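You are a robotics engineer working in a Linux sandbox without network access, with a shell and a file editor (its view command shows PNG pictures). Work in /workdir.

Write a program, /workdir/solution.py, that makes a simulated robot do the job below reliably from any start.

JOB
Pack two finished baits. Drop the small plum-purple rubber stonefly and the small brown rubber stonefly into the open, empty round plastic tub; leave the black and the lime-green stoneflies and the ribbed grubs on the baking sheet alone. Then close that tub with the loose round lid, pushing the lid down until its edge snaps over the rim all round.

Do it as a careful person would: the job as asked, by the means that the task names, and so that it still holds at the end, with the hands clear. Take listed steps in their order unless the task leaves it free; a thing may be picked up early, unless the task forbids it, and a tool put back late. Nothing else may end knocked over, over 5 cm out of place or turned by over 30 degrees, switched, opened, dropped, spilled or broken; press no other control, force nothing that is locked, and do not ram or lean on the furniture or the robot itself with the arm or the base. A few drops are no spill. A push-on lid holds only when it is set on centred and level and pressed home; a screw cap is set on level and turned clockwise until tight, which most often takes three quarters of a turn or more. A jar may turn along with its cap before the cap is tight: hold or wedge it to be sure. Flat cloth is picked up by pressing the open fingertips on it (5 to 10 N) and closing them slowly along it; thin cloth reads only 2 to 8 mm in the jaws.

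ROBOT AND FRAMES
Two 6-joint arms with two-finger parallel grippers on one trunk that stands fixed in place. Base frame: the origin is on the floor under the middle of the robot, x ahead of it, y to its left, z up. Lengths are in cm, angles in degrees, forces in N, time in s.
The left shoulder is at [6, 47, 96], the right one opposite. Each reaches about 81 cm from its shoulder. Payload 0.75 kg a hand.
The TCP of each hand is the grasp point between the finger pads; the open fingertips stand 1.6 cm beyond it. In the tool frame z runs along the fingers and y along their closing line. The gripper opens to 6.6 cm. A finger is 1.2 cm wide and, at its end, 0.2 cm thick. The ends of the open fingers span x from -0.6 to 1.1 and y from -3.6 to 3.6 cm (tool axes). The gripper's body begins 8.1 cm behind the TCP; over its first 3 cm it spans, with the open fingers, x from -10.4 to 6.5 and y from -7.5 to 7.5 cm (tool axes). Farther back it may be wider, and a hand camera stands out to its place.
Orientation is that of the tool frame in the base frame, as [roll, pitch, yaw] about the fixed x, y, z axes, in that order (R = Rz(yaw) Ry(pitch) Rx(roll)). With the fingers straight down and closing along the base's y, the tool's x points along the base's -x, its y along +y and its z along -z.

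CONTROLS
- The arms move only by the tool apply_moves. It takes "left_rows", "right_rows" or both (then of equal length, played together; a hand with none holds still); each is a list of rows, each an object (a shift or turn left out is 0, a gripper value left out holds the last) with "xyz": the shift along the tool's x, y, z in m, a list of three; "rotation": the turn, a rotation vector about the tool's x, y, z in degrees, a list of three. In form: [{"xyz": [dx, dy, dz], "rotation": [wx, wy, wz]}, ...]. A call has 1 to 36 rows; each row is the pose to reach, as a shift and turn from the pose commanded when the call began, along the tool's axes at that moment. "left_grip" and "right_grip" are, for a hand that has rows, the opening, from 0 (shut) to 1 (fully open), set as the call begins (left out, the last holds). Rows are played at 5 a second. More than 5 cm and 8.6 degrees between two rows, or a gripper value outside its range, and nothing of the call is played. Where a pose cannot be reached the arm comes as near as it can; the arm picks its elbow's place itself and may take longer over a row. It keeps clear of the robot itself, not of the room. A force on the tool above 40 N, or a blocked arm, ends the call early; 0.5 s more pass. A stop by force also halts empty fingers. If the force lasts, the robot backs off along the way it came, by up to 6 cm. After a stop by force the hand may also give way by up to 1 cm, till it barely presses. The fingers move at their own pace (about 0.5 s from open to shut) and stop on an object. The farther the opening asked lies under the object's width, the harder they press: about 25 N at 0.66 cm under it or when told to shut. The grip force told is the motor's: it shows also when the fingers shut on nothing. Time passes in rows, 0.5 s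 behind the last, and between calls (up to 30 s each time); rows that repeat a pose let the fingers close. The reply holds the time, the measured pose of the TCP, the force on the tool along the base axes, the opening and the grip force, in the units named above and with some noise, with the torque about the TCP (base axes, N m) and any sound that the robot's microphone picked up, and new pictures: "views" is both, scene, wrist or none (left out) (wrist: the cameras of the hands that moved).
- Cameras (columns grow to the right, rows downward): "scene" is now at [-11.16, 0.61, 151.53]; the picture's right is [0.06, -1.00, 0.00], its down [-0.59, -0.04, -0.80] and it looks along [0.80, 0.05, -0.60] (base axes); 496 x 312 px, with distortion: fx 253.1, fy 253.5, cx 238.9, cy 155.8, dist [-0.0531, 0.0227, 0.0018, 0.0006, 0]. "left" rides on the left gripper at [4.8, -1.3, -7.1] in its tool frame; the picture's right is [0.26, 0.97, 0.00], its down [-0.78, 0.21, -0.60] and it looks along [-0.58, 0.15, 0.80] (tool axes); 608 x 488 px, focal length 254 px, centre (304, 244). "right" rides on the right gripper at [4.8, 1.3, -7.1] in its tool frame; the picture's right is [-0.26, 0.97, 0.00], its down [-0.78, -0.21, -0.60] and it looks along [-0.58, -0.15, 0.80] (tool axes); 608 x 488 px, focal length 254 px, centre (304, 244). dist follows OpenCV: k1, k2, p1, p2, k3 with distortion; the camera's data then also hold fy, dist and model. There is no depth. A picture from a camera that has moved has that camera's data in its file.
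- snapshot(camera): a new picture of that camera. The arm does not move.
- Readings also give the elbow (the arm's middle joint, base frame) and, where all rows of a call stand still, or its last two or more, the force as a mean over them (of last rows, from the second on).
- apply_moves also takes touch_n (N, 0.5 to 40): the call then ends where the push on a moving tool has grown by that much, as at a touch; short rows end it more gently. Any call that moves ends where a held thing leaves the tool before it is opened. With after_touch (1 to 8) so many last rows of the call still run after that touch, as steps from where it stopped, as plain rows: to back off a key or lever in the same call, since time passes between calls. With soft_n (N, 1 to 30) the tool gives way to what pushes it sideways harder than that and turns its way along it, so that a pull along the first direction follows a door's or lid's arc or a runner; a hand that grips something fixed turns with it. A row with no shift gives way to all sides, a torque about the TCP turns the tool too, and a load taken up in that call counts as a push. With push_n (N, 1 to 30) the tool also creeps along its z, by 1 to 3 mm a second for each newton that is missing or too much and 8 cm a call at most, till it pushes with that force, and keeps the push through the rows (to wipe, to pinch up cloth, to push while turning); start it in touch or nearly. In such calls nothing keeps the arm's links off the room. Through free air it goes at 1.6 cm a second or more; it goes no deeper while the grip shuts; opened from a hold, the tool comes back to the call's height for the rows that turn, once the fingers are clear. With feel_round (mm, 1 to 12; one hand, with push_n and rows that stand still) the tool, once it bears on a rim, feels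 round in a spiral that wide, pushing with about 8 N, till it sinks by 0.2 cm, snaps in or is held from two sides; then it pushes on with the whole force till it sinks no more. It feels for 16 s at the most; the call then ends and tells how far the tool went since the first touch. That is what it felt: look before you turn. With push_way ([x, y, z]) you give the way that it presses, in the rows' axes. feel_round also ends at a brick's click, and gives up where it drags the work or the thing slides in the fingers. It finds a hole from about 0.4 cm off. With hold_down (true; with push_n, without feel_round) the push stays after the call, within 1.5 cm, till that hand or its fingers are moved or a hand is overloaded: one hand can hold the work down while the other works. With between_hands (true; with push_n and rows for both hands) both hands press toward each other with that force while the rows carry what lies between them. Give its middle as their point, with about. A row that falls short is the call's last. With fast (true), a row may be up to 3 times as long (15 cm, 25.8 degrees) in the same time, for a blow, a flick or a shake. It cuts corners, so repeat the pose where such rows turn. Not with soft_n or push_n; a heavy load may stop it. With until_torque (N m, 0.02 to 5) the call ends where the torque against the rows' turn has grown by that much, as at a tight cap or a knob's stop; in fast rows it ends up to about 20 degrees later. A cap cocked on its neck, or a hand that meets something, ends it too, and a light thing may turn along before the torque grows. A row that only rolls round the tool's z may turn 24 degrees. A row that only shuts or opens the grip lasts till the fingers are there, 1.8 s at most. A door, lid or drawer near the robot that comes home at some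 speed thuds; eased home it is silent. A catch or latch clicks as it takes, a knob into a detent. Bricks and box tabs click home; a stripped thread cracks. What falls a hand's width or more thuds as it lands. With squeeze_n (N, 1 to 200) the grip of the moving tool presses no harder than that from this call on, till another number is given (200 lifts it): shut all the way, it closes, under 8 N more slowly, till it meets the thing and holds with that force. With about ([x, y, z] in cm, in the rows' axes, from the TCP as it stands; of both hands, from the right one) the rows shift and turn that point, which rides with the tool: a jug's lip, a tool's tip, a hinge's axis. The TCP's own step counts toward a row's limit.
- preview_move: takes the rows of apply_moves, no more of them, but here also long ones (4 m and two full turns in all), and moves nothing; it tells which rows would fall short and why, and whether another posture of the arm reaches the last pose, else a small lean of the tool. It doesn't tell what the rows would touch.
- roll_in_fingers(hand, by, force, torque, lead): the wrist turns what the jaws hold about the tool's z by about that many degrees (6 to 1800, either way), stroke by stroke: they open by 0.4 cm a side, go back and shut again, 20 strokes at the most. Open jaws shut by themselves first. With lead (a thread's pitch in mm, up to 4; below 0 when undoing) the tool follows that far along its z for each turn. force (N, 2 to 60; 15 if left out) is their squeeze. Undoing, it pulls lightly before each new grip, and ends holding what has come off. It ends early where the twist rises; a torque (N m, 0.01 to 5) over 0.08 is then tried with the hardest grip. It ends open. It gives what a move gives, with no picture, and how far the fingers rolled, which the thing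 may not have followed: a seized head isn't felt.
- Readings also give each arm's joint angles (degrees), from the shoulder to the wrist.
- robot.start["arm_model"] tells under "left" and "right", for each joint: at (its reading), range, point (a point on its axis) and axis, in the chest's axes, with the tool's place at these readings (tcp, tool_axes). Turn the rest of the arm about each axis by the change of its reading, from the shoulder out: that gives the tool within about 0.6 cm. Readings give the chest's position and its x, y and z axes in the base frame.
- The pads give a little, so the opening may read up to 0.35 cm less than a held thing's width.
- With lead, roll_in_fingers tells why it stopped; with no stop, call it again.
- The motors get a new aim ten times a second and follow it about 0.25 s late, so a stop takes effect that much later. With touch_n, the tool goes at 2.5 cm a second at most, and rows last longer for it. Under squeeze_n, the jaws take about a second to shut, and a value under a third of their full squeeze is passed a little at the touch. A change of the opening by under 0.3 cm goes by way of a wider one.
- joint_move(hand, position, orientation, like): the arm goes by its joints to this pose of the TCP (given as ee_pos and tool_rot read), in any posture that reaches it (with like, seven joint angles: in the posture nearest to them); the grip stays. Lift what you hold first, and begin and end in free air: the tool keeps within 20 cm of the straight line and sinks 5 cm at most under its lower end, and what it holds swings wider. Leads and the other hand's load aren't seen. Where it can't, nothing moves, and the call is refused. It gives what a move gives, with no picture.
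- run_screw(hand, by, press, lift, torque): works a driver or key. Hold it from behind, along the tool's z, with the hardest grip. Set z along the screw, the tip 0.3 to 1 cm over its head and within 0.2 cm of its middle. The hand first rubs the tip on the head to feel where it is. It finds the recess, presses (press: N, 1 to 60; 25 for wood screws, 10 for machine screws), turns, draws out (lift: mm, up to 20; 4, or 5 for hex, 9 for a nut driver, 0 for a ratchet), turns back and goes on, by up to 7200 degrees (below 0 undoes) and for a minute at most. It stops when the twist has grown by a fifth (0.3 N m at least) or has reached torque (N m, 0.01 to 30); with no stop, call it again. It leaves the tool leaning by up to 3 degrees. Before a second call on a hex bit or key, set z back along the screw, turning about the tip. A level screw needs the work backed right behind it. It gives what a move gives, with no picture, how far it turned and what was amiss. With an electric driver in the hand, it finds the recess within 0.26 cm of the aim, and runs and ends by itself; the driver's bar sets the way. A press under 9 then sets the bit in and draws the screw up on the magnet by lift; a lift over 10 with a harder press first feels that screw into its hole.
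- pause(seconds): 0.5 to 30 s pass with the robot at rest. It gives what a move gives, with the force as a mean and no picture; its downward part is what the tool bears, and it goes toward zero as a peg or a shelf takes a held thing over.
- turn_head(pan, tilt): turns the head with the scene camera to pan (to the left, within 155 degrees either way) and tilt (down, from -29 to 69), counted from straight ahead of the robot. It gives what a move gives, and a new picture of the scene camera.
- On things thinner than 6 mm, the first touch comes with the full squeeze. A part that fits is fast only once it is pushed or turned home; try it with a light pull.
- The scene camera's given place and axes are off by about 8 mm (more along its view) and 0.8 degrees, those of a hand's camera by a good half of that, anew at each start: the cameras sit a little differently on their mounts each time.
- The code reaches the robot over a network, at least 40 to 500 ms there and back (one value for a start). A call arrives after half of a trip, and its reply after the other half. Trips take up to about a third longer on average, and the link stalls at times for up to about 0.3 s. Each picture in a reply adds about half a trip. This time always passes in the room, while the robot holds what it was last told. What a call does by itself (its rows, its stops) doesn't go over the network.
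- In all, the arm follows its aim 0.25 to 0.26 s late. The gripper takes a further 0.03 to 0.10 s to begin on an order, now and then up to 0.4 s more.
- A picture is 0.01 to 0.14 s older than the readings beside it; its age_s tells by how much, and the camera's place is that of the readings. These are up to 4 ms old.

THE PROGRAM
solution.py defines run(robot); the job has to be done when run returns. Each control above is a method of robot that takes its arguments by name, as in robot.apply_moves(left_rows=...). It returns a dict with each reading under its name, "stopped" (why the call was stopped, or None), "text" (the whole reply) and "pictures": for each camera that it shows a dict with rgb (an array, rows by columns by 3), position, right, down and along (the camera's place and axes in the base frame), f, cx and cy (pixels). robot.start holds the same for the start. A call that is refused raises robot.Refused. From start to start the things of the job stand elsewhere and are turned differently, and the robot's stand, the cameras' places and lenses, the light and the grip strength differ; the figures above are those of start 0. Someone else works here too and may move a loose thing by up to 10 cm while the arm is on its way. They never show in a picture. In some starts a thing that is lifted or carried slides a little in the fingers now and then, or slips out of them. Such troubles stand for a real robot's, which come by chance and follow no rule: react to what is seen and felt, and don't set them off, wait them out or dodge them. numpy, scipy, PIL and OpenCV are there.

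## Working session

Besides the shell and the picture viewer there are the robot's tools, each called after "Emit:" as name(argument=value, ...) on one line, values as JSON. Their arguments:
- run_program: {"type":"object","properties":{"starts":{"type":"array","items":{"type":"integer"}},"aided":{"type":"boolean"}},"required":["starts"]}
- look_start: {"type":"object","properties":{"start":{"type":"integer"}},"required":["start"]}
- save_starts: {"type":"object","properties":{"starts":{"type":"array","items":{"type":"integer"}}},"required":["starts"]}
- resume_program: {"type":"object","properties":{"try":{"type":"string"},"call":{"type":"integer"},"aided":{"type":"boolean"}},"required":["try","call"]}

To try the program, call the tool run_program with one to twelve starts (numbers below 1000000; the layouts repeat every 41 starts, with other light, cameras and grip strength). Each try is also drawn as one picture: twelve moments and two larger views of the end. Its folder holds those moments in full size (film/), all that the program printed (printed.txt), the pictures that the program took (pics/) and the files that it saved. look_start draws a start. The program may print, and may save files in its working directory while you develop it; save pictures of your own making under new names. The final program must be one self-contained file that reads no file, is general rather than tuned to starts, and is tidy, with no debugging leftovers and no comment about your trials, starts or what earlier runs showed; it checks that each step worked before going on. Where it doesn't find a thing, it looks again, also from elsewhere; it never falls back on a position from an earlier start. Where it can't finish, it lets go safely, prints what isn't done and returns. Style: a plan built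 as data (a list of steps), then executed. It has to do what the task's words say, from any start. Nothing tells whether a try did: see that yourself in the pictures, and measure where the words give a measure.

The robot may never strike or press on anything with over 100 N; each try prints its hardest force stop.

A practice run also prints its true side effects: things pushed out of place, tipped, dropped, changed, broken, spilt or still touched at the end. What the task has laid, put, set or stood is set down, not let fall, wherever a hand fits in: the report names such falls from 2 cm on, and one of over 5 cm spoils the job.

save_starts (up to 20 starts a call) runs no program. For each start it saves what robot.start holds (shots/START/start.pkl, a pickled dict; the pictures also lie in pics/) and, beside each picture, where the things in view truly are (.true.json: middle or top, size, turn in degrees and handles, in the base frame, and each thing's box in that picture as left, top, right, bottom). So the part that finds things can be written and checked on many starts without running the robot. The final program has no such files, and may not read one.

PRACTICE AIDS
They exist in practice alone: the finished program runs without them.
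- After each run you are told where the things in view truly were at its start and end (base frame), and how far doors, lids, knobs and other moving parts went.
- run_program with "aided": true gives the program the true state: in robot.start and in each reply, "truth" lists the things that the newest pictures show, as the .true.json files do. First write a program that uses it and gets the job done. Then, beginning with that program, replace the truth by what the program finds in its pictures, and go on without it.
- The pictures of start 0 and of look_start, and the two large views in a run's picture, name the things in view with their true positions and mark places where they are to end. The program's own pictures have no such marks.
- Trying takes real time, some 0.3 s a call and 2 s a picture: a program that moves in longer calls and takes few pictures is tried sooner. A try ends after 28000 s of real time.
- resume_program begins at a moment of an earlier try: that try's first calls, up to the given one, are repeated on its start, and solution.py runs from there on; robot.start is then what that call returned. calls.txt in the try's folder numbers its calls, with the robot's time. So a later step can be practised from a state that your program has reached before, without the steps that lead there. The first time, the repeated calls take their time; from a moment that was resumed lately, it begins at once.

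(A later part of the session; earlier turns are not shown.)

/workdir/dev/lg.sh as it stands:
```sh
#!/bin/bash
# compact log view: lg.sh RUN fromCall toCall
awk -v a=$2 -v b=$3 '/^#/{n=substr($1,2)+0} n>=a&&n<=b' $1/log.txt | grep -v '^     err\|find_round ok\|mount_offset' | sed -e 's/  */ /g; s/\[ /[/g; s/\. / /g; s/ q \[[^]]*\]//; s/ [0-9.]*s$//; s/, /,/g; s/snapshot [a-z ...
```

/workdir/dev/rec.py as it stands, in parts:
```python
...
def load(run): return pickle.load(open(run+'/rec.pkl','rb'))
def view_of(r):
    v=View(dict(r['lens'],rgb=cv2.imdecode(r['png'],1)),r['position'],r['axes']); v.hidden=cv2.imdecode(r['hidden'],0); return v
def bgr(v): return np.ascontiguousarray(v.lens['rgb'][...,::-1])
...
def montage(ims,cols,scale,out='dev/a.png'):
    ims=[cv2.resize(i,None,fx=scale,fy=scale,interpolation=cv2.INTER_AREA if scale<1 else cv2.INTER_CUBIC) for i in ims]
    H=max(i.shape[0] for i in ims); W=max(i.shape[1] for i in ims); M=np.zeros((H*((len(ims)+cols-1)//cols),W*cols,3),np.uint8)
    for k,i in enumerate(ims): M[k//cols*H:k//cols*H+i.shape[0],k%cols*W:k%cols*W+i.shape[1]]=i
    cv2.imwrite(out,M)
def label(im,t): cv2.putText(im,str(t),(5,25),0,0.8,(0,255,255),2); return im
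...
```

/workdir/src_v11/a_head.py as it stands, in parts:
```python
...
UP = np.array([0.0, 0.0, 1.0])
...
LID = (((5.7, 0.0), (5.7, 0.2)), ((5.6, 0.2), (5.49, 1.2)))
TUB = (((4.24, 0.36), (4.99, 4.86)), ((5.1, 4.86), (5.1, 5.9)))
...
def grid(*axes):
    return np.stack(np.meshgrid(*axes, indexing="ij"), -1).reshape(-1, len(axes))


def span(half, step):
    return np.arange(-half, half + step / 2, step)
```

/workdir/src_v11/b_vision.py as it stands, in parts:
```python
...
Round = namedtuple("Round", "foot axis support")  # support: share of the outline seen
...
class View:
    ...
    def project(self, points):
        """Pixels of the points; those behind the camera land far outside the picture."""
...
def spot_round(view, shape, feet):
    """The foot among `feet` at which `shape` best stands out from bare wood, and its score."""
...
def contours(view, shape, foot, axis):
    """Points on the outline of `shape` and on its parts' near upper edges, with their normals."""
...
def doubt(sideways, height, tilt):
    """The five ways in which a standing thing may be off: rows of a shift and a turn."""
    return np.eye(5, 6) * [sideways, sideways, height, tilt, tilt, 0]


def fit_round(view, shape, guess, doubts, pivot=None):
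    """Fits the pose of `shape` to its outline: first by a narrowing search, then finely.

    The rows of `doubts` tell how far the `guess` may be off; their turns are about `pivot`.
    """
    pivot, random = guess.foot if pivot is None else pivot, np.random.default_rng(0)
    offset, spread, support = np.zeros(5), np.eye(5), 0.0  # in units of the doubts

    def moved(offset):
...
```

View /workdir/runs/057_start0/film.png

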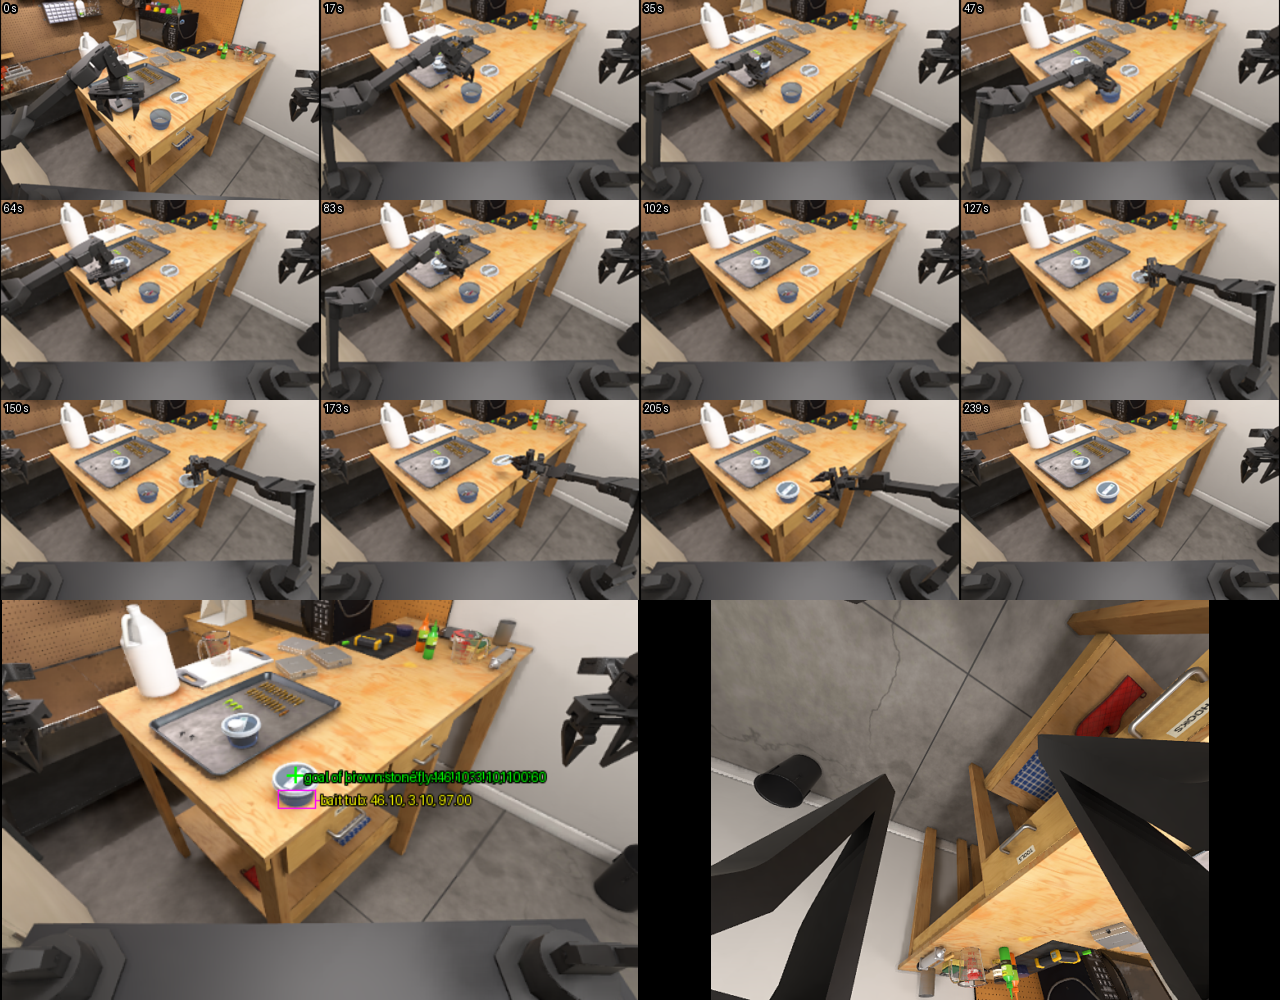

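Emit:
run_program(starts=[84,85,86,87,88,89,90,92,93,94,95,96], aided=true)

```text
start 84: the program ran to its end; ended at 259 s after 131 calls; force stops 0; side effects: none; picture: runs/058_start84/film.png
truly, at the start (base frame, cm): plum stonefly middle [52.5, 27.0, 94.3], turned 27.0 degrees; bait tub middle [43.7, 7.9, 97.0], turned 99.0 degrees; brown stonefly middle [42.5, 29.9, 94.3], turned -133.0 degrees; tool drawer middle [48.6, -37.4, 83.5], slid to 0.0 (shut 0.0, open 30.0); jug cap middle [66.9, 12.0, 101.2], turned -90.0 degrees; hook drawer middle [48.6, 5.4, 83.5], slid to 0.0 (shut 0.0, open 30.0)
truly, at the end (base frame, cm): bait tub middle [42.1, 8.1, 97.0], turned 104.0 degrees; tool drawer middle [48.6, -37.4, 83.5], slid to 0.0 (shut 0.0, open 30.0); tub lid middle [42.1, 8.1, 99.6], turned -92.0 degrees
truly, parts that move: tool drawer slides from 0 (shut) to 300 (open) mm: 0 at the start, 0 to 0 on the way, 0 at the end; hook drawer slides from 0 (shut) to 300 (open) mm: 0 at the start, 0 to 0 on the way, 0 at the end
done

start 85: the program ran to its end; ended at 430 s after 195 calls; force stops 0; side effects: tub was pushed out of place; picture: runs/058_start85/film.png
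truly, at the start (base frame, cm): plum stonefly middle [48.1, 26.9, 94.3], turned -166.0 degrees; bait tub middle [39.8, 8.6, 97.0], turned 74.0 degrees; brown stonefly middle [28.1, 22.2, 94.3], turned 136.0 degrees; tool drawer middle [43.6, -32.4, 83.5], slid to 0.0 (shut 0.0, open 30.0); jug cap middle [61.9, 17.0, 101.2], turned -90.0 degrees; tub lid middle [42.0, -5.0, 94.6], turned -90.0 degrees; tub lid middle [62.9, 14.7, 99.9], turned -90.0 degrees; hook drawer middle [43.6, 10.4, 83.5], slid to 0.0 (shut 0.0, open 30.0); plastisol puck middle [62.9, 14.7, 96.7], turned -90.0 degrees; bait tub middle [62.9, 14.7, 97.4], turned -90.0 degrees; chartreuse bottle cap middle [56.0, -82.0, 108.0], turned -90.0 degrees
truly, at the end (base frame, cm): plum stonefly middle [40.0, -2.4, 94.7], turned 87.0 degrees; bait tub middle [43.1, -2.3, 97.0], turned -25.0 degrees; brown stonefly middle [41.4, -3.2, 94.7], turned 91.0 degrees; tool drawer middle [43.6, -32.4, 83.5], slid to 0.0 (shut 0.0, open 30.0)
truly, parts that move: tool drawer slides from 0 (shut) to 300 (open) mm: 0 at the start, 0 to 0 on the way, 0 at the end; hook drawer slides from 0 (shut) to 300 (open) mm: 0 at the start, 0 to 0 on the way, 0 at the end
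hook the lid on the tub: the lid does not lie well in the fingers
look into the tub: the tub is no longer where it was
look into the tub: the tub is no longer where it was
look into the tub: the tub is no longer where it was
done

start 86: the program ran to its end; ended at 270 s after 141 calls; force stops 0; side effects: none; picture: runs/058_start86/film.png
truly, at the start (base frame, cm): bait tub middle [33.8, 14.1, 97.0], turned 176.0 degrees; brown stonefly middle [30.9, 28.4, 94.3], turned -129.0 degrees; jug cap middle [61.9, 17.0, 101.2], turned -90.0 degrees; tool drawer middle [43.6, -32.4, 83.5], slid to 0.0 (shut 0.0, open 30.0); tub lid middle [62.9, 14.7, 99.9], turned -90.0 degrees; plastisol puck middle [62.9, 14.7, 96.7], turned -90.0 degrees; bait tub middle [62.9, 14.7, 97.4], turned -90.0 degrees; hook drawer middle [43.6, 10.4, 83.5], slid to 0.0 (shut 0.0, open 30.0); chartreuse bottle cap middle [56.0, -82.0, 108.0], turned -90.0 degrees
truly, at the end (base frame, cm): bait tub middle [33.1, 14.4, 97.0], turned 177.0 degrees; tub lid middle [33.1, 14.4, 99.6], turned -84.0 degrees; tool drawer middle [43.6, -32.4, 83.5], slid to 0.0 (shut 0.0, open 30.0); chartreuse bottle cap middle [56.0, -82.0, 108.0], turned -90.0 degrees
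truly, parts that move: tool drawer slides from 0 (shut) to 300 (open) mm: 0 at the start, 0 to 0 on the way, 0 at the end; hook drawer slides from 0 (shut) to 300 (open) mm: 0 at the start, 0 to 0 on the way, 0 at the end
done

start 87: the program ran to its end; ended at 284 s after 145 calls; force stops 0; side effects: none; picture: runs/058_start87/film.png
truly, at the start (base frame, cm): plum stonefly middle [41.5, 26.0, 94.3], turned 174.0 degrees; bait tub middle [37.1, 4.8, 97.0], turned -169.0 degrees; brown stonefly middle [46.3, 28.4, 94.3], turned -71.0 degrees; tool drawer middle [43.6, -37.4, 83.5], slid to 0.0 (shut 0.0, open 30.0); jug cap middle [61.9, 12.0, 101.2], turned -90.0 degrees; tub lid middle [62.9, 9.7, 99.9], turned -90.0 degrees; hook drawer middle [43.6, 5.4, 83.5], slid to 0.0 (shut 0.0, open 30.0); tub lid middle [42.0, -10.0, 94.6], turned -90.0 degrees; plastisol puck middle [62.9, 9.7, 96.7], turned -90.0 degrees; bait tub middle [62.9, 9.7, 97.4], turned -90.0 degrees
truly, at the end (base frame, cm): bait tub middle [36.2, 5.4, 97.0], turned -172.0 degrees; tool drawer middle [43.6, -37.4, 83.5], slid to 0.0 (shut 0.0, open 30.0)
truly, parts that move: tool drawer slides from 0 (shut) to 300 (open) mm: 0 at the start, 0 to 0 on the way, 0 at the end; hook drawer slides from 0 (shut) to 300 (open) mm: 0 at the start, 0 to 0 on the way, 0 at the end
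pick up the brown stonefly: the brown stonefly is no longer where it was
done

start 88: the program ran to its end; ended at 241 s after 132 calls; force stops 0; side effects: none; picture: runs/058_start88/film.png
truly, at the start (base frame, cm): plum stonefly middle [44.4, 24.1, 94.3], turned -50.0 degrees; bait tub middle [43.7, 8.8, 97.0], turned -90.0 degrees; brown stonefly middle [34.0, 28.6, 94.3], turned 35.0 degrees; tool drawer middle [43.6, -32.4, 83.5], slid to 0.0 (shut 0.0, open 30.0); jug cap middle [61.9, 17.0, 101.2], turned -90.0 degrees; tub lid middle [42.0, -5.0, 94.6], turned -90.0 degrees; hook drawer middle [43.6, 10.4, 83.5], slid to 0.0 (shut 0.0, open 30.0); tub lid middle [62.9, 14.7, 99.9], turned -90.0 degrees; plastisol puck middle [62.9, 14.7, 96.7], turned -90.0 degrees; bait tub middle [62.9, 14.7, 97.4], turned -90.0 degrees
truly, at the end (base frame, cm): bait tub middle [42.4, 9.3, 97.0], turned -92.0 degrees; tool drawer middle [43.6, -32.4, 83.5], slid to 0.0 (shut 0.0, open 30.0); tub lid middle [42.4, 9.3, 99.6], turned -72.0 degrees
truly, parts that move: tool drawer slides from 0 (shut) to 300 (open) mm: 0 at the start, 0 to 0 on the way, 0 at the end; hook drawer slides from 0 (shut) to 300 (open) mm: 0 at the start, 0 to 0 on the way, 0 at the end
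done

start 89: the program ran to its end; ended at 302 s after 136 calls; force stops 0; side effects: none; picture: runs/058_start89/film.png
truly, at the start (base frame, cm): plum stonefly middle [44.5, 4.1, 94.3], turned -81.0 degrees; bait tub middle [45.3, -7.5, 97.0], turned -44.0 degrees; tub lid middle [52.0, -25.0, 94.6], turned -90.0 degrees; hook drawer middle [53.6, -9.6, 83.5], slid to 0.0 (shut 0.0, open 30.0)
truly, at the end (base frame, cm): plum stonefly middle [44.1, -7.2, 94.7], turned -48.0 degrees; bait tub middle [44.5, -7.0, 97.0], turned -40.0 degrees; brown stonefly middle [47.1, -6.5, 94.7], turned -29.0 degrees; tool drawer middle [53.6, -52.4, 83.5], slid to 0.0 (shut 0.0, open 30.0)
truly, parts that move: hook drawer slides from 0 (shut) to 300 (open) mm: 0 at the start, 0 to 0 on the way, 0 at the end; tool drawer slides from 0 (shut) to 300 (open) mm: 0 at the start, 0 to 0 on the way, 0 at the end
drop the brown stonefly: the brown stonefly is not to be seen in the tub
done

start 90: the program ran to its end; ended at 424 s after 196 calls; force stops 0; side effects: none; picture: runs/058_start90/film.png
truly, at the start (base frame, cm): plum stonefly middle [52.8, 20.7, 94.3], turned 42.0 degrees; bait tub middle [50.9, 1.5, 97.0], turned -153.0 degrees; brown stonefly middle [39.9, 12.0, 94.3], turned -160.0 degrees; tub lid middle [52.0, -15.0, 94.6], turned -90.0 degrees
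truly, at the end (base frame, cm): plum stonefly middle [47.6, 2.5, 94.7], turned -64.0 degrees; bait tub middle [48.2, 3.6, 97.0], turned -154.0 degrees; brown stonefly middle [50.5, 2.5, 94.7], turned 135.0 degrees; tool drawer middle [53.6, -42.4, 83.5], slid to 0.0 (shut 0.0, open 30.0)
truly, parts that move: tool drawer slides from 0 (shut) to 300 (open) mm: 0 at the start, 0 to 0 on the way, 0 at the end; hook drawer slides from 0 (shut) to 300 (open) mm: 0 at the start, 0 to 0 on the way, 0 at the end
pick up the plum stonefly: the plum stonefly is no longer where it was
level the lid: the lid does not lie on the tub
press the lid home: the lid is no longer where it was
look at the lid: the lid does not lie on the tub
slide the lid near the edge: the lid is no longer where it was
slide the lid near the edge: the lid is no longer where it was
slide the lid near the edge: the lid is no longer where it was
slide the lid near the edge: the lid is no longer where it was
slide the lid near the edge: the lid is no longer where it was
not done: slide the lid near the edge, slide the lid over the edge, pinch the lid, hook the lid on the tub, let the lid down, look at the lid, level the lid, press the lid home, leave the tub in its place

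start 92: the program ran to its end; ended at 385 s after 168 calls; force stops 0; side effects: none; picture: runs/058_start92/film.png
truly, at the start (base frame, cm): plum stonefly middle [41.2, 4.1, 94.3], turned -145.0 degrees; bait tub middle [47.8, -10.4, 97.0], turned -69.0 degrees; brown stonefly middle [37.2, 9.7, 94.3], turned -73.0 degrees; tub lid middle [47.0, -30.0, 94.6], turned -90.0 degrees; hook drawer middle [48.6, -14.6, 83.5], slid to 0.0 (shut 0.0, open 30.0); jug cap middle [66.9, -8.0, 101.2], turned -90.0 degrees; tub lid middle [67.9, -10.3, 99.9], turned -90.0 degrees
truly, at the end (base frame, cm): plum stonefly middle [48.9, -9.1, 94.7], turned -138.0 degrees; bait tub middle [47.3, -10.5, 97.0], turned -67.0 degrees; brown stonefly middle [47.1, -9.0, 94.7], turned -106.0 degrees; tool drawer middle [48.6, -57.4, 83.5], slid to 0.0 (shut 0.0, open 30.0); tub lid middle [47.3, -10.5, 99.7], turned -90.0 degrees
truly, parts that move: hook drawer slides from 0 (shut) to 300 (open) mm: 0 at the start, 0 to 0 on the way, 0 at the end; tool drawer slides from 0 (shut) to 300 (open) mm: 0 at the start, 0 to 0 on the way, 0 at the end
drop the plum stonefly: the right arm was stopped: stopped in row 5 (right hand): the held thing left the tool; the commanded pose is now the measured one
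done

start 93: the program ran to its end; ended at 270 s after 150 calls; force stops 0; side effects: none; picture: runs/058_start93/film.png
truly, at the start (base frame, cm): plum stonefly middle [48.7, 27.2, 94.3], turned 152.0 degrees; bait tub middle [37.2, 11.0, 97.0], turned 17.0 degrees; brown stonefly middle [28.8, 22.4, 94.3], turned -106.0 degrees; tool drawer middle [43.6, -32.4, 83.5], slid to 0.0 (shut 0.0, open 30.0); jug cap middle [61.9, 17.0, 101.2], turned -90.0 degrees; tub lid middle [42.0, -5.0, 94.6], turned -90.0 degrees; tub lid middle [62.9, 14.7, 99.9], turned -90.0 degrees; hook drawer middle [43.6, 10.4, 83.5], slid to 0.0 (shut 0.0, open 30.0); plastisol puck middle [62.9, 14.7, 96.7], turned -90.0 degrees; bait tub middle [62.9, 14.7, 97.4], turned -90.0 degrees; chartreuse bottle cap middle [56.0, -82.0, 108.0], turned -90.0 degrees
truly, at the end (base frame, cm): bait tub middle [35.7, 11.7, 97.0], turned 18.0 degrees; tool drawer middle [43.6, -32.4, 83.5], slid to 0.0 (shut 0.0, open 30.0); tub lid middle [35.7, 11.7, 99.6], turned -83.0 degrees; chartreuse bottle cap middle [56.0, -82.0, 108.0], turned -90.0 degrees
truly, parts that move: tool drawer slides from 0 (shut) to 300 (open) mm: 0 at the start, 0 to 0 on the way, 0 at the end; hook drawer slides from 0 (shut) to 300 (open) mm: 0 at the start, 0 to 0 on the way, 0 at the end
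pick up the plum stonefly: the plum stonefly is no longer where it was
done

start 94: the program ran to its end; ended at 282 s after 129 calls; force stops 0; side effects: none; picture: runs/058_start94/film.png
truly, at the start (base frame, cm): plum stonefly middle [42.1, 19.2, 94.3], turned 173.0 degrees; bait tub middle [40.0, 10.3, 97.0], turned -87.0 degrees; brown stonefly middle [41.4, 30.1, 94.3], turned -106.0 degrees; tub lid middle [42.0, -5.0, 94.6], turned -90.0 degrees; jug cap middle [61.9, 17.0, 101.2], turned -90.0 degrees; tool drawer middle [43.6, -32.4, 83.5], slid to 0.0 (shut 0.0, open 30.0); tub lid middle [62.9, 14.7, 99.9], turned -90.0 degrees; hook drawer middle [43.6, 10.4, 83.5], slid to 0.0 (shut 0.0, open 30.0); plastisol puck middle [62.9, 14.7, 96.7], turned -90.0 degrees; bait tub middle [62.9, 14.7, 97.4], turned -90.0 degrees; chartreuse bottle cap middle [56.0, -82.0, 108.0], turned -90.0 degrees
truly, at the end (base frame, cm): bait tub middle [39.3, 9.8, 97.0], turned -91.0 degrees; tool drawer middle [43.6, -32.4, 83.5], slid to 0.0 (shut 0.0, open 30.0); tub lid middle [39.3, 9.8, 99.6], turned -74.0 degrees; chartreuse bottle cap middle [56.0, -82.0, 108.0], turned -90.0 degrees
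truly, parts that move: tool drawer slides from 0 (shut) to 300 (open) mm: 0 at the start, 0 to 0 on the way, 0 at the end; hook drawer slides from 0 (shut) to 300 (open) mm: 0 at the start, 0 to 0 on the way, 0 at the end
done

start 95: the program ran to its end; ended at 243 s after 134 calls; force stops 0; side effects: none; picture: runs/058_start95/film.png
truly, at the start (base frame, cm): plum stonefly middle [33.9, 13.0, 94.3], turned -75.0 degrees; bait tub middle [34.0, -8.1, 97.0], turned -121.0 degrees; brown stonefly middle [44.7, 13.6, 94.3], turned 108.0 degrees; tub lid middle [42.0, -25.0, 94.6], turned -90.0 degrees; hook drawer middle [43.6, -9.6, 83.5], slid to 0.0 (shut 0.0, open 30.0); jug cap middle [61.9, -3.0, 101.2], turned -90.0 degrees; tub lid middle [62.9, -5.3, 99.9], turned -90.0 degrees; plastisol puck middle [62.9, -5.3, 96.7], turned -90.0 degrees; bait tub middle [62.9, -5.3, 97.4], turned -90.0 degrees
truly, at the end (base frame, cm): plum stonefly middle [33.6, -8.6, 94.7], turned -60.0 degrees; bait tub middle [33.0, -7.9, 97.0], turned -119.0 degrees; brown stonefly middle [33.7, -10.6, 94.7], turned 134.0 degrees; tool drawer middle [43.6, -52.4, 83.5], slid to 0.0 (shut 0.0, open 30.0); tub lid middle [33.0, -7.9, 99.6], turned -89.0 degrees
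truly, parts that move: hook drawer slides from 0 (shut) to 300 (open) mm: 0 at the start, 0 to 0 on the way, 0 at the end; tool drawer slides from 0 (shut) to 300 (open) mm: 0 at the start, 0 to 0 on the way, 0 at the end
done

start 96: the program ran to its end; ended at 291 s after 147 calls; force stops 0; side effects: none; picture: runs/058_start96/film.png
truly, at the start (base frame, cm): plum stonefly middle [39.5, 31.3, 94.3], turned 179.0 degrees; bait tub middle [34.3, 11.1, 97.0], turned -23.0 degrees; brown stonefly middle [31.2, 26.1, 94.3], turned -125.0 degrees; tool drawer middle [43.6, -32.4, 83.5], slid to 0.0 (shut 0.0, open 30.0); jug cap middle [61.9, 17.0, 101.2], turned -90.0 degrees; tub lid middle [62.9, 14.7, 99.9], turned -90.0 degrees; hook drawer middle [43.6, 10.4, 83.5], slid to 0.0 (shut 0.0, open 30.0); plastisol puck middle [62.9, 14.7, 96.7], turned -90.0 degrees; bait tub middle [62.9, 14.7, 97.4], turned -90.0 degrees; tub lid middle [42.0, -5.0, 94.6], turned -90.0 degrees; chartreuse bottle cap middle [56.0, -82.0, 108.0], turned -90.0 degrees
truly, at the end (base frame, cm): bait tub middle [32.9, 11.9, 97.0], turned -19.0 degrees; tool drawer middle [43.6, -32.4, 83.5], slid to 0.0 (shut 0.0, open 30.0); tub lid middle [32.9, 11.9, 99.6], turned -89.0 degrees; chartreuse bottle cap middle [56.0, -82.0, 108.0], turned -90.0 degrees
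truly, parts that move: tool drawer slides from 0 (shut) to 300 (open) mm: 0 at the start, 0 to 0 on the way, 0 at the end; hook drawer slides from 0 (shut) to 300 (open) mm: 0 at the start, 0 to 0 on the way, 0 at the end
pick up the plum stonefly: the plum stonefly is no longer where it was
done
```

```bash
cd /workdir; python3 dev/sum.py runs/058* | cut -c1-330; grep -n "== pinch" runs/058_start85/log.txt; awk '/== pinch/{f=1} f&&/^#/{print substr($1,2); exit}' runs/058_start85/log.txt
```

```text
058_start84 t259 op0.75 0.0,0.3,2.7/0 m0.6 [-0.1 -0.9] stray [-0.6 0.9] SNAP P done
058_start85 t430 op0.7 <hook the lid o: the lid does not lie well in the fingers> <look into the : the tub is no longer where it was> <look into the : the tub is no longer where it was> <look into the : the tub is no longer where it was> 0.2,-0.2,2.7/0 m11.3 [-0.7 -0.7] stray [-1.2 0.6] P SNAP done
058_start86 t270 op0.73 0.0,0.0,2.7/0 m0.6 [-0.1 -0.5] stray [-0.1 0.1] SNAP P done
058_start87 t284 <pick up the br: the brown stonefly is no longer where it was> op0.73 -0.2,0.0,2.7/0 m0.7 [-1. 0.8] stray [-0.4 -0.3] SNAP P done
058_start88 t241 op0.75 0.1,-0.1,2.7/0 m1.4 [-0.4 0.3] stray [-0.8 -0.1] SNAP P done
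058_start89 t302 <drop the brown: the brown stonefly is not to be seen in the tub> op0.78 0.0,0.0,2.7/0 m1.2 [-0.2 0.4] stray [-0.7 -0.3] P SNAP done
058_start90 t424 <pick up the pl: the plum stonefly is no longer where it was> op0.78 0.2,-0.3,3.0/6 m0.4 [3.9 -3.2] stray [0.2 -0.2] <level the lid: the lid does not lie on the tub> <press the lid : the lid is no longer where it was> <look at the li: the lid does not lie on the tub> <slide the lid : the lid is no longer where i
058_start92 t384 heard: thud stopped in r <drop the plum : the right arm was stopped: stopped in row 5 (right hand): the he> op0.63 0.0,0.0,2.7/0 m0.5 [-1.2 -0.1] stray [-0.3 0.1] P SNAP done
058_start93 t270 <pick up the pl: the plum stonefly is no longer where it was> op0.72 0.1,0.0,2.7/0 m1.5 [-0.4 -0.6] stray [-0.8 0.8] SNAP P done
058_start94 t282 op0.69 0.0,0.1,2.7/0 m0.8 [-0.2 -0.8] stray [-0.6 0.4] SNAP P done
058_start95 t243 op0.71 0.0,0.0,2.7/0 m0.9 [-0.5 0.1] stray [-0.3 0.2] SNAP P done
058_start96 t291 <pick up the pl: the plum stonefly is no longer where it was> op0.83 0.0,-0.1,2.7/0 m1.5 [-0.3 -0.3] stray [-0.8 0.7] SNAP P done
179:== pinch the lid
351:== pinch the lid
87
```

```bash
cd /workdir && W=175 dev/lg.sh runs/058_start85 92 132 | sed 's/pl\[[^]]*\] y[-0-9]* //; s/br\[[^]]*\] y[-0-9]* //'
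```

```text
#92 l r6 tip [21.26 -2.24 96.56] op 6.57
#93 S tub[39.8,8.6,97.0] t0 lid[27.9,-5.1,94.6] t0
 fit [26.58 -5.99 95.12] axis [-3.6 1 ] sup 0.97
#94 l r9 tip [23.28 -4 96.52] op 6.57
#95 S tub[39.8,8.6,97.0] t0 lid[27.9,-5.1,94.6] t0
 fit [26.57 -5.9 94.95] axis [-3.5 0.9] sup 0.98
#96 l r2 left 0.0 tip [23.29 -4.13 96.64] op 0.89
#97 l r12 tip [29.31 -4.39 107.58] op 0.7
#98 S tub[39.8,8.6,97.0] t0 lid[33.4,-5.5,105.2] t19
 fit [32.53 -6.29 106.54] axis [3.1 -2.5] sup 0.32
 fit [32.53 -6.29 106.54] axis [3.1 -2.5] sup 0.32
 fit [32.17 -6.02 105.42] axis [13.5 -8.7] sup 0.66
== hook the lid on the tub
#99 l r9 tip [34.46 8.83 111.51] op 0.7
#100 S tub[39.8,8.6,97.0] t0 lid[37.8,8.4,108.4] t39
 fit [36.69 8.48 108.34] axis [33.6 -6.5] sup 0.69
 fit [39.53 9.01 94.67] axis [-2.4 -1.5] sup 0.74
#101 l r6 tip [37.22 9.15 106.47] op 0.68
#102 S tub[39.8,8.6,97.0] t0 lid[41.5,9.3,103.7] t22
 fit [40.4 8.76 104.26] axis [16.4 -5.5] sup 0.38
 fit [40.8 8.75 104.97] axis [8.7 -4.5] sup 0.35
 fit [40.49 8.74 104.27] axis [16.2 -5.8] sup 0.37
 fit [40.48 8.74 104.26] axis [16.4 -5.7] sup 0.39
 fit [39.99 8.23 103.39] axis [26.1 -5.1] sup 0.40
!! TROUBLE the lid does not lie well in the fingers
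#103 l jm tip [37.23 9.25 106.25] op 0.68
#104 l r10 tip [26.25 -2.25 106.23] op 0.68
#105 l r11 tip [29.3 -4.42 101.03] op 0.72
#106 l r2 left 0.54 tip [29.4 -4.48 100.44] op 3.61
#107 l r8 tip [29.39 -4.16 97.53] op 3.61
#108 l r5 tip [28.65 -3.76 97.1 ] op 3.61
#109 l r5 tip [27.9 -3.32 96.95] op 3.61
#110 l r5 tip [27.2 -2.8 96.59] op 3.61
#111 l r6 tip [25.7 -1.83 96.19] op 3.61
#112 l r4 tip [23.4 -0.5 99.27] op 3.61
#113 l jm tip [23.35 -0.41 99.05] op 3.61
#114 l r6 tip [23.38 -0.87 109.63] op 3.61
== find the things
#115 l r1 tip [23.37 -0.86 109.77] op 3.61
#116 l jm tip [30.42 46.84 115.07] op 3.61
#117 l r4 tip [29.99 47.2 116.1 ] op 3.61
#118 turn_head None tub[39.8,-4.7,98.6] t82 br[40.9,-5.3,94.8] y116
 fit [39.75 -4.21 94 ] axis [-0.1 -0 ] sup 0.40
 fit [31.28 -4.51 94 ] axis [0 0.] sup 0.72
 find_front_edge [26.88 -4.58 94 ] 1.0
 ff [brown [72.7 -3.3] y90 s0.58]
== look into the tub
#119 r r21 tip [38.75 -5.53 107.67] op 6.6
#120 S tub[39.8,-4.7,98.6] t82 lid[30.4,-5.3,94.7] t2
 fit [40.61 -5.75 92.91] axis [-5.6 6.1] sup 0.28
 find_round None
!! TROUBLE the tub is no longer where it was
== find the things
#121 r r21 tip [29.94 -46.9 116.33] op 6.6
#122 turn_head None tub[39.8,-4.7,98.6] t82 br[40.9,-5.3,94.8] y116
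 fit [39.75 -4.21 94 ] axis [-0.1 -0 ] sup 0.40
 fit [31.28 -4.51 94 ] axis [0 0.] sup 0.72
 find_front_edge [26.88 -4.58 94 ] 1.0
 ff [brown [72.7 -4.3] y100 s0.65]
== look into the tub
#123 r r21 tip [38.62 -5.48 107.65] op 6.6
#124 S tub[39.8,-4.7,98.6] t82 lid[30.4,-5.3,94.7] t2
 fit [40.63 -5.63 92.95] axis [-5.8 4.7] sup 0.26
 find_round None
!! TROUBLE the tub is no longer where it was
== find the things
#125 r r21 tip [29.89 -47.03 116.23] op 6.6
#126 turn_head None tub[39.8,-4.7,98.6] t82 br[40.9,-5.3,94.8] y116
 fit [39.74 -4.21 94 ] axis [-0.1 -0 ] sup 0.41
 fit [31.27 -4.5 94 ] axis [0 0.] sup 0.72
 find_front_edge [26.97 -4.58 94 ] 1.0
 ff [brown [72.7 -4.3] y100 s0.69]
== look into the tub
#127 r r21 tip [38.7 -5.43 107.82] op 6.6
#128 S tub[39.8,-4.7,98.6] t82 lid[30.4,-5.3,94.7] t2
 fit [40.56 -5.68 92.94] axis [-5.3 5.2] sup 0.25
 find_round None
!! TROUBLE the tub is no longer where it was
== find the things
#129 r r21 tip [29.98 -47.01 116 ] op 6.6
#130 turn_head None tub[39.8,-4.7,98.6] t82 br[40.9,-5.3,94.8] y116
 fit [39.74 -4.22 94 ] axis [-0.1 -0 ] sup 0.40
 fit [31.27 -4.51 94 ] axis [0 0.] sup 0.72
 find_front_edge [26.97 -4.58 94 ] 1.0
 ff [brown [72.7 -4.4] y100 s0.68]
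== look into the tub
#131 r r21 tip [38.67 -5.61 107.6 ] op 6.6
#132 S tub[39.8,-4.7,98.6] t82 lid[30.4,-5.3,94.7] t2
 fit [40.21 -5.25 93.24] axis [-1 1.1] sup 0.30
 ff_in_tub plum: [0.8 1.2 0.7],brown: [0.3 -0.6 0.7]
== pick up the plum stonefly
== drop the plum stonefly
== pick up the brown stonefly
== drop the brown stonefly
== slide the lid near the edge
== slide the lid over the edge
```

```bash
cd /workdir && cat > dev/bestfit.py <<'E'
import sys; sys.path.insert(0,'dev')
from rec import *
# usage: bestfit.py cols scale RUN:n ... ; draws the best fit of each shape in each picture
cols,scale=int(sys.argv[1]),float(sys.argv[2]); ims=[]
for a in sys.argv[3:]:
    run,ns=a.split(':'); R=load('runs/'+run)
    for n in map(int,ns.split(',')):
        rs=[r for r in R if r['n']==n]; v=view_of(rs[0]); im=label(bgr(v),'%s %d'%(run[4:].replace('start',''),n))
        for shape,col in((LID,(0,0,255)),(TUB,(0,255,0))):
            F=[Round(*r['out']) for r in rs if r['f']=='fit_round' and r['args'][0]==shape]
            if F:
                f=max(F,key=lambda f:f.support)
                for p in v.project(next(contours(v,shape,f.foot,f.axis)))[::2]: cv2.circle(im,tuple(map(int,np.round(p*8))),6,col,-1,cv2.LINE_AA,3)
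        ims.append(im)
montage(ims,cols,scale)
E
python3 dev/bestfit.py 3 1.05 058_start85:98,100,102
```

```text
(no output)
```

View /workdir/dev/a.png

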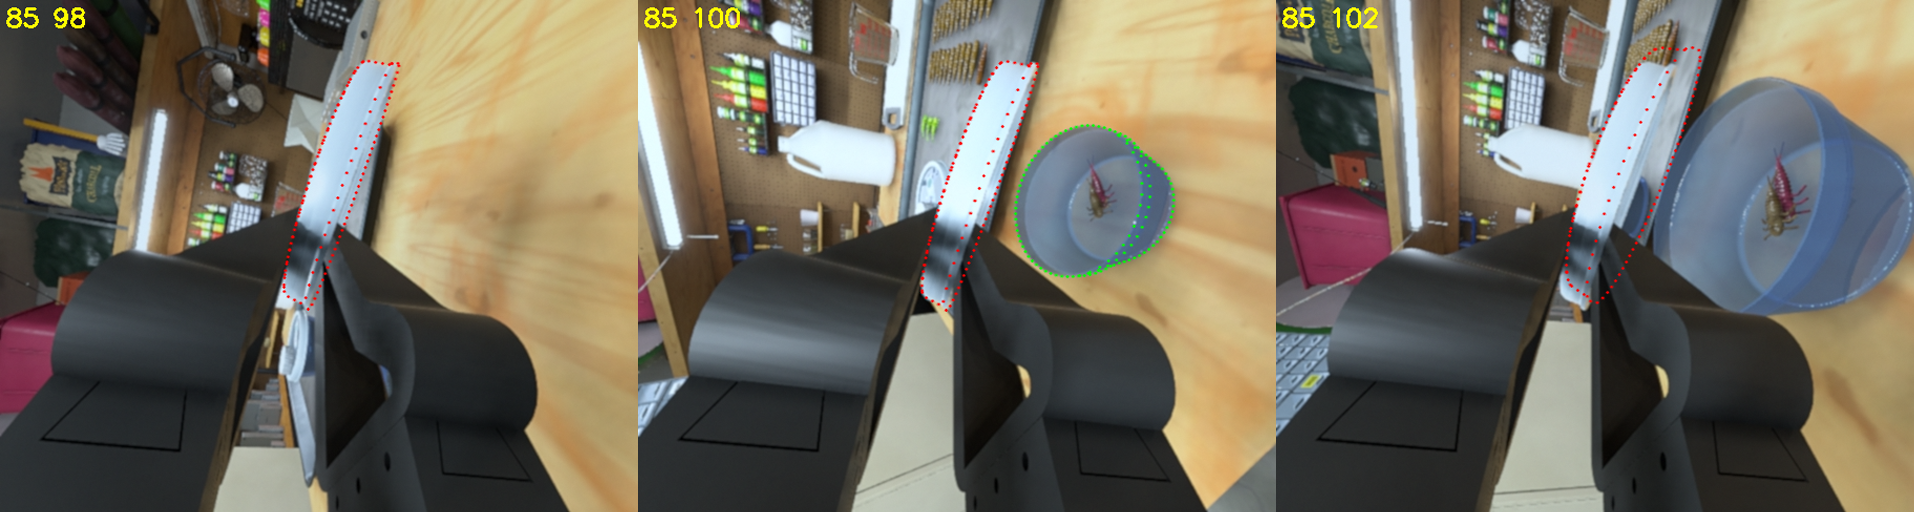

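```bash
cd /workdir && n=$(awk '/== hook/{f=1} f&&/^#/{print substr($1,2); exit}' runs/058_start90/log.txt); W=150 dev/lg.sh runs/058_start90 $((n-2)) $((n+44)) | sed 's/pl\[[^]]*\] y[-0-9]* //; s/br\[[^]]*\] y[-0-9]* //'
```

```text
#114 r r11 tip [42.41 -14.27 105.3 ] op 0.78
#115 S tub[50.9,1.5,97.0] t0 lid[44.3,-11.9,105.6] t15
 fit [45.62 -13.23 103.35] axis [14.5 6.3] sup 0.62
 fit [45.62 -13.23 103.35] axis [14.5 6.3] sup 0.62
 fit [45.62 -13.82 103.18] axis [16.8 6.7] sup 0.78
== hook the lid on the tub
#116 r r10 tip [44.96 1.01 111.22] op 0.78
#117 S tub[50.9,1.5,97.0] t0 lid[46.7,2.0,110.5] t29
 fit [47.6 1.42 108.39] axis [29.5 6.5] sup 0.77
 fit [51.18 0.53 92.36] axis [2.5 1.8] sup 0.74
#118 r r7 tip [49.72 0.65 103.89] op 0.77
#119 S tub[50.9,1.5,97.0] t0 lid[51.4,2.4,103.7] t21
 fit [52.68 1.04 101.36] axis [23.2 6.5] sup 0.68
 fit [51.74 -0.12 92.4 ] axis [3.1 2.1] sup 0.55
#120 r r6 tip [50.33 0.02 102.04] op 0.75
#121 S tub[50.9,1.5,97.0] t0 lid[52.0,1.9,101.8] t21
 fit [53.29 0.4 99.47] axis [23.4 6.4] sup 0.76
 fit [51.87 -0.19 92.41] axis [3.2 2.1] sup 0.45
#122 r r8 tip [49.15 -0.41 102.33] op 0.75
#123 S tub[50.6,1.4,97.0] t0 lid[50.8,1.5,102.1] t21
 fit [52.09 -0.07 99.79] axis [23.1 6.4] sup 0.78
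 fit [51.47 -0.35 92.32] axis [3.2 2.1] sup 0.45
== let the lid down
#124 r r2 right 0.54 tip [49.13 -0.42 102.35] op 3.56
#125 r r7 tip [48.41 -0.94 101.22] op 3.56
#126 r r6 tip [47.63 -0.94 100.82] op 3.56
#127 r r6 tip [46.67 -1.21 100.67] op 3.56
#128 r r6 tip [45.92 -1.27 100.64] op 3.56
#129 r r8 tip [44.06 -1.92 100.33] op 3.56
#130 r r8 tip [41.77 -2.26 110.53] op 3.56
== look at the lid
#131 r r9 tip [40.29 -2.83 107.47] op 3.56
#132 r r2 right 1.0 tip [40.28 -2.84 107.53] op 6.55
#133 r r6 tip [40.1 -2.64 101.35] op 6.55
#134 S tub[50.5,1.4,97.0] t0 lid[50.7,1.1,100.0] t6
#135 r r6 tip [40.26 -2.85 107.42] op 6.55
 fit [51.94 -0.34 96.95] axis [7.1 -1.1] sup 0.82
 fit [51.91 -0.34 96.96] axis [7.1 -1.1] sup 0.82
 fit [51.89 -0.34 96.97] axis [7.1 -1.1] sup 0.82
 SLOPE [3.9 -3.2] stray [0.2 -0.2]
== level the lid
#136 r r1 tip [40.38 -2.87 109.18] op 6.55
#137 r jm tip [52.65 -13.44 111.13] op 6.55
#138 r r6 tip [55.79 -12.26 105.43] op 6.55
#139 S tub[50.5,1.4,97.0] t0 lid[50.7,1.1,100.0] t6
 fit [50.71 2.45 98.03] axis [0.9 2.7] sup 0.46
#140 r r2 right 0.06 tip [55.84 -12.26 105.07] op 0.44
#141 r r8 tip [56.4 -2.55 99.97] op 0.44
#142 r r6 tip [56.47 -2.43 97.26] op 0.44
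#143 r r13 tip [54.64 -0.77 97.5 ] op 0.44
#144 r r22 tip [55.49 -12.2 105.5 ] op 0.44
#145 r r2 tip [54.19 -12.8 108.9 ] op 0.44
#146 r jm tip [40.52 -2.2 109.92] op 0.44
#147 r r5 tip [40.01 -2.67 107.61] op 0.44
#148 r r2 right 1.0 tip [39.99 -2.71 107.54] op 6.63
#149 r r6 tip [40.16 -2.76 101.25] op 6.63
#150 S tub[48.2,3.6,97.0] t0 lid[52.5,1.3,99.5] t67
#151 r r6 tip [40.32 -2.85 107.41] op 6.63
 fit [54.36 0.77 98.28] axis [0.2 2.6] sup 0.30
 fit [52.72 -0.48 98.4 ] axis [2.7 1.1] sup 0.34
 fit [49.72 1.16 97.13] axis [10 7.2] sup 0.38
!! TROUBLE the lid does not lie on the tub
== press the lid home
#152 r r1 tip [40.31 -2.88 109.2 ] op 6.63
#153 r jm tip [30.39 -46.84 115.07] op 6.63
#154 r r4 tip [29.89 -47.04 116.15] op 6.63
#155 l r22 tip [46.53 6.06 107.41] op 6.59
#156 S tub[48.2,3.6,97.0] t0 lid[52.5,1.3,99.5] t67
 find_round None
!! TROUBLE the lid is no longer where it was
== look at the lid
#157 l r21 tip [29.9 46.96 116.32] op 6.59
#158 r r1 tip [29.84 -47.06 116.39] op 6.63
#159 r jm tip [40.23 -2.86 111.21] op 6.63
#160 r r5 tip [40.24 -2.75 107.29] op 6.63
```

```bash
cd /workdir && python3 dev/bestfit.py 3 1.05 058_start90:119,121,123,134,139,150
```

```text
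(no output)
```

View /workdir/dev/a.png

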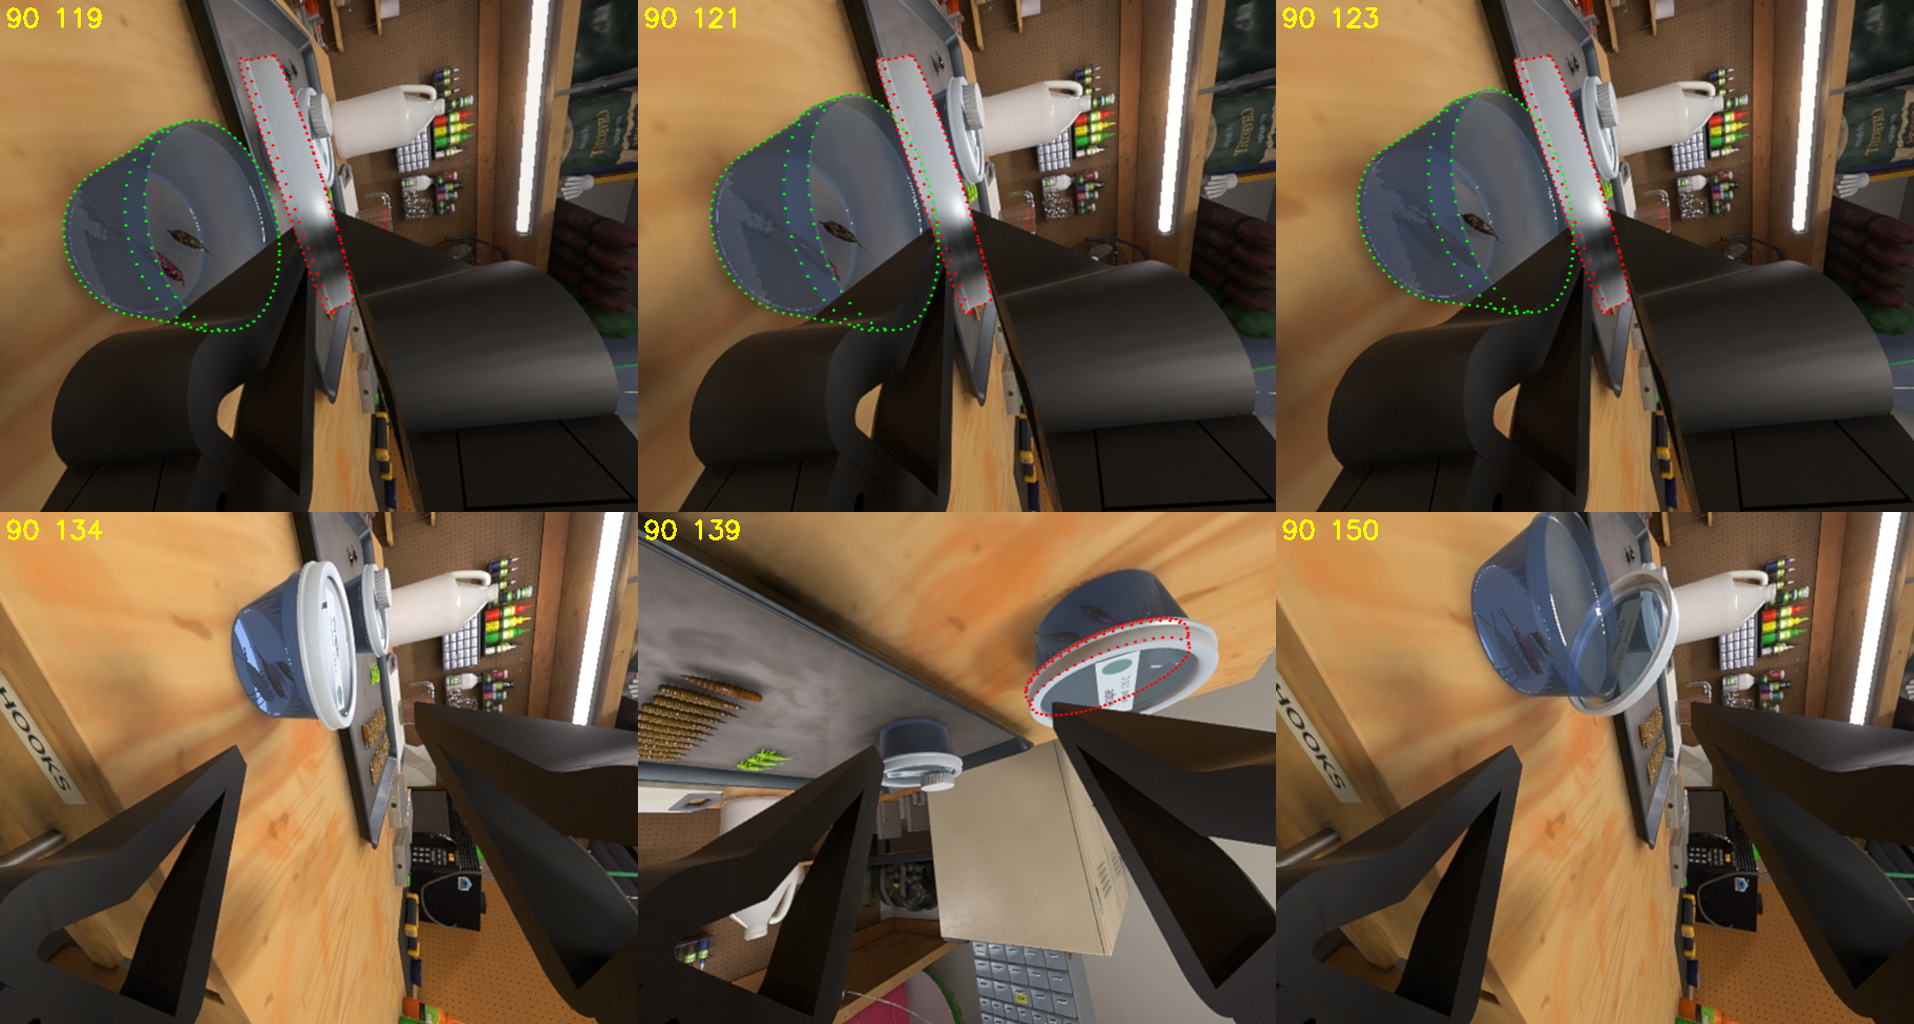

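```bash
cd /workdir && python3 - <<'E'
import sys; sys.path.insert(0,'/workdir/dev')
from rec import *
R=load('runs/058_start90'); r=[r for r in R if r['n']==139 and r['f']=='find_round'][0]; v=view_of(r); shape,near,radius,hd,td=r['args']; print(near,radius,hd,td)
for dz in (-3,-1.5,0,1.5,3):
    offsets = grid(span(radius, 1.0), span(radius, 1.0), [dz]); foot,score=spot_round(v,shape,near+offsets); f=fit_round(v,shape,Round(foot,UP,1),doubt(0.8,hd,td))
    print(dz,foot,round(score,2),f.foot,np.degrees(f.axis[:2]),round(f.support,2))
for seed_d in (1.0,1.5,2.0):
    f=fit_round(v,LID,Round(near,UP,1),doubt(seed_d,seed_d,6)); print('direct',seed_d,f.foot,np.degrees(f.axis[:2]),round(f.support,2))
# all hand-camera find_round results
import glob
for run in sorted(glob.glob('runs/05[5-8]*')):
    R=load(run)
    o=['%s%d:%s%.2f'%('L' if r['args'][0]==LID else 'T',r['n'],r['step'][:5],r['out'][2]) for r in R if r['f']=='find_round' and r['out'] and r['out'][2]<0.62 and r['lens'].get('dist') is None]
    if o and run[-7:] not in('start22',): print(run[5:],*o)
E
```

```text
[51.94 -0.34 96.95] 5.0 1.0 6.0
-3 [48.94  4.66 93.95] 0.13 [49.91  6.19 91.94] [-0.97 -4.52] 0.41
-1.5 [50.94  4.66 95.45] 0.17 [51.11  4.14 97.06] [-0.81  3.83] 0.56
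0 [49.94  4.66 96.95] 0.3 [50.89  3.85 97.05] [0.7  5.49] 0.52
1.5 [49.94  2.66 98.45] 0.49 [ 50.32   0.43 100.04] [ 5.77 -5.44] 0.74
3 [49.94  2.66 99.95] 0.51 [ 50.32   0.43 100.04] [ 5.76 -5.44] 0.73
direct 1.0 [51.88 -0.38 95.72] [-3.53 10.67] 0.28
direct 1.5 [51.47  1.12 94.78] [-4.48  8.9 ] 0.28
direct 2.0 [50.56  2.02 98.16] [2.17 4.15] 0.46
055_start18 T9:look 0.60
055_start21 T88:drop 0.44
055_start24 T7:look 0.57 T48:look 0.56 T79:look 0.55
055_start25 T111:hook 0.55
057_start1 L104:pinch0.59
057_start16 L66:slide0.55 L92:slide0.55 L97:pinch0.51
058_start84 T7:look 0.61 T50:drop 0.62
058_start85 L60:slide0.55 T132:look 0.30 T162:hook 0.52
058_start90 L139:level0.46
058_start92 T56:drop 0.58
058_start93 L79:slide0.58 T120:hook 0.62
```

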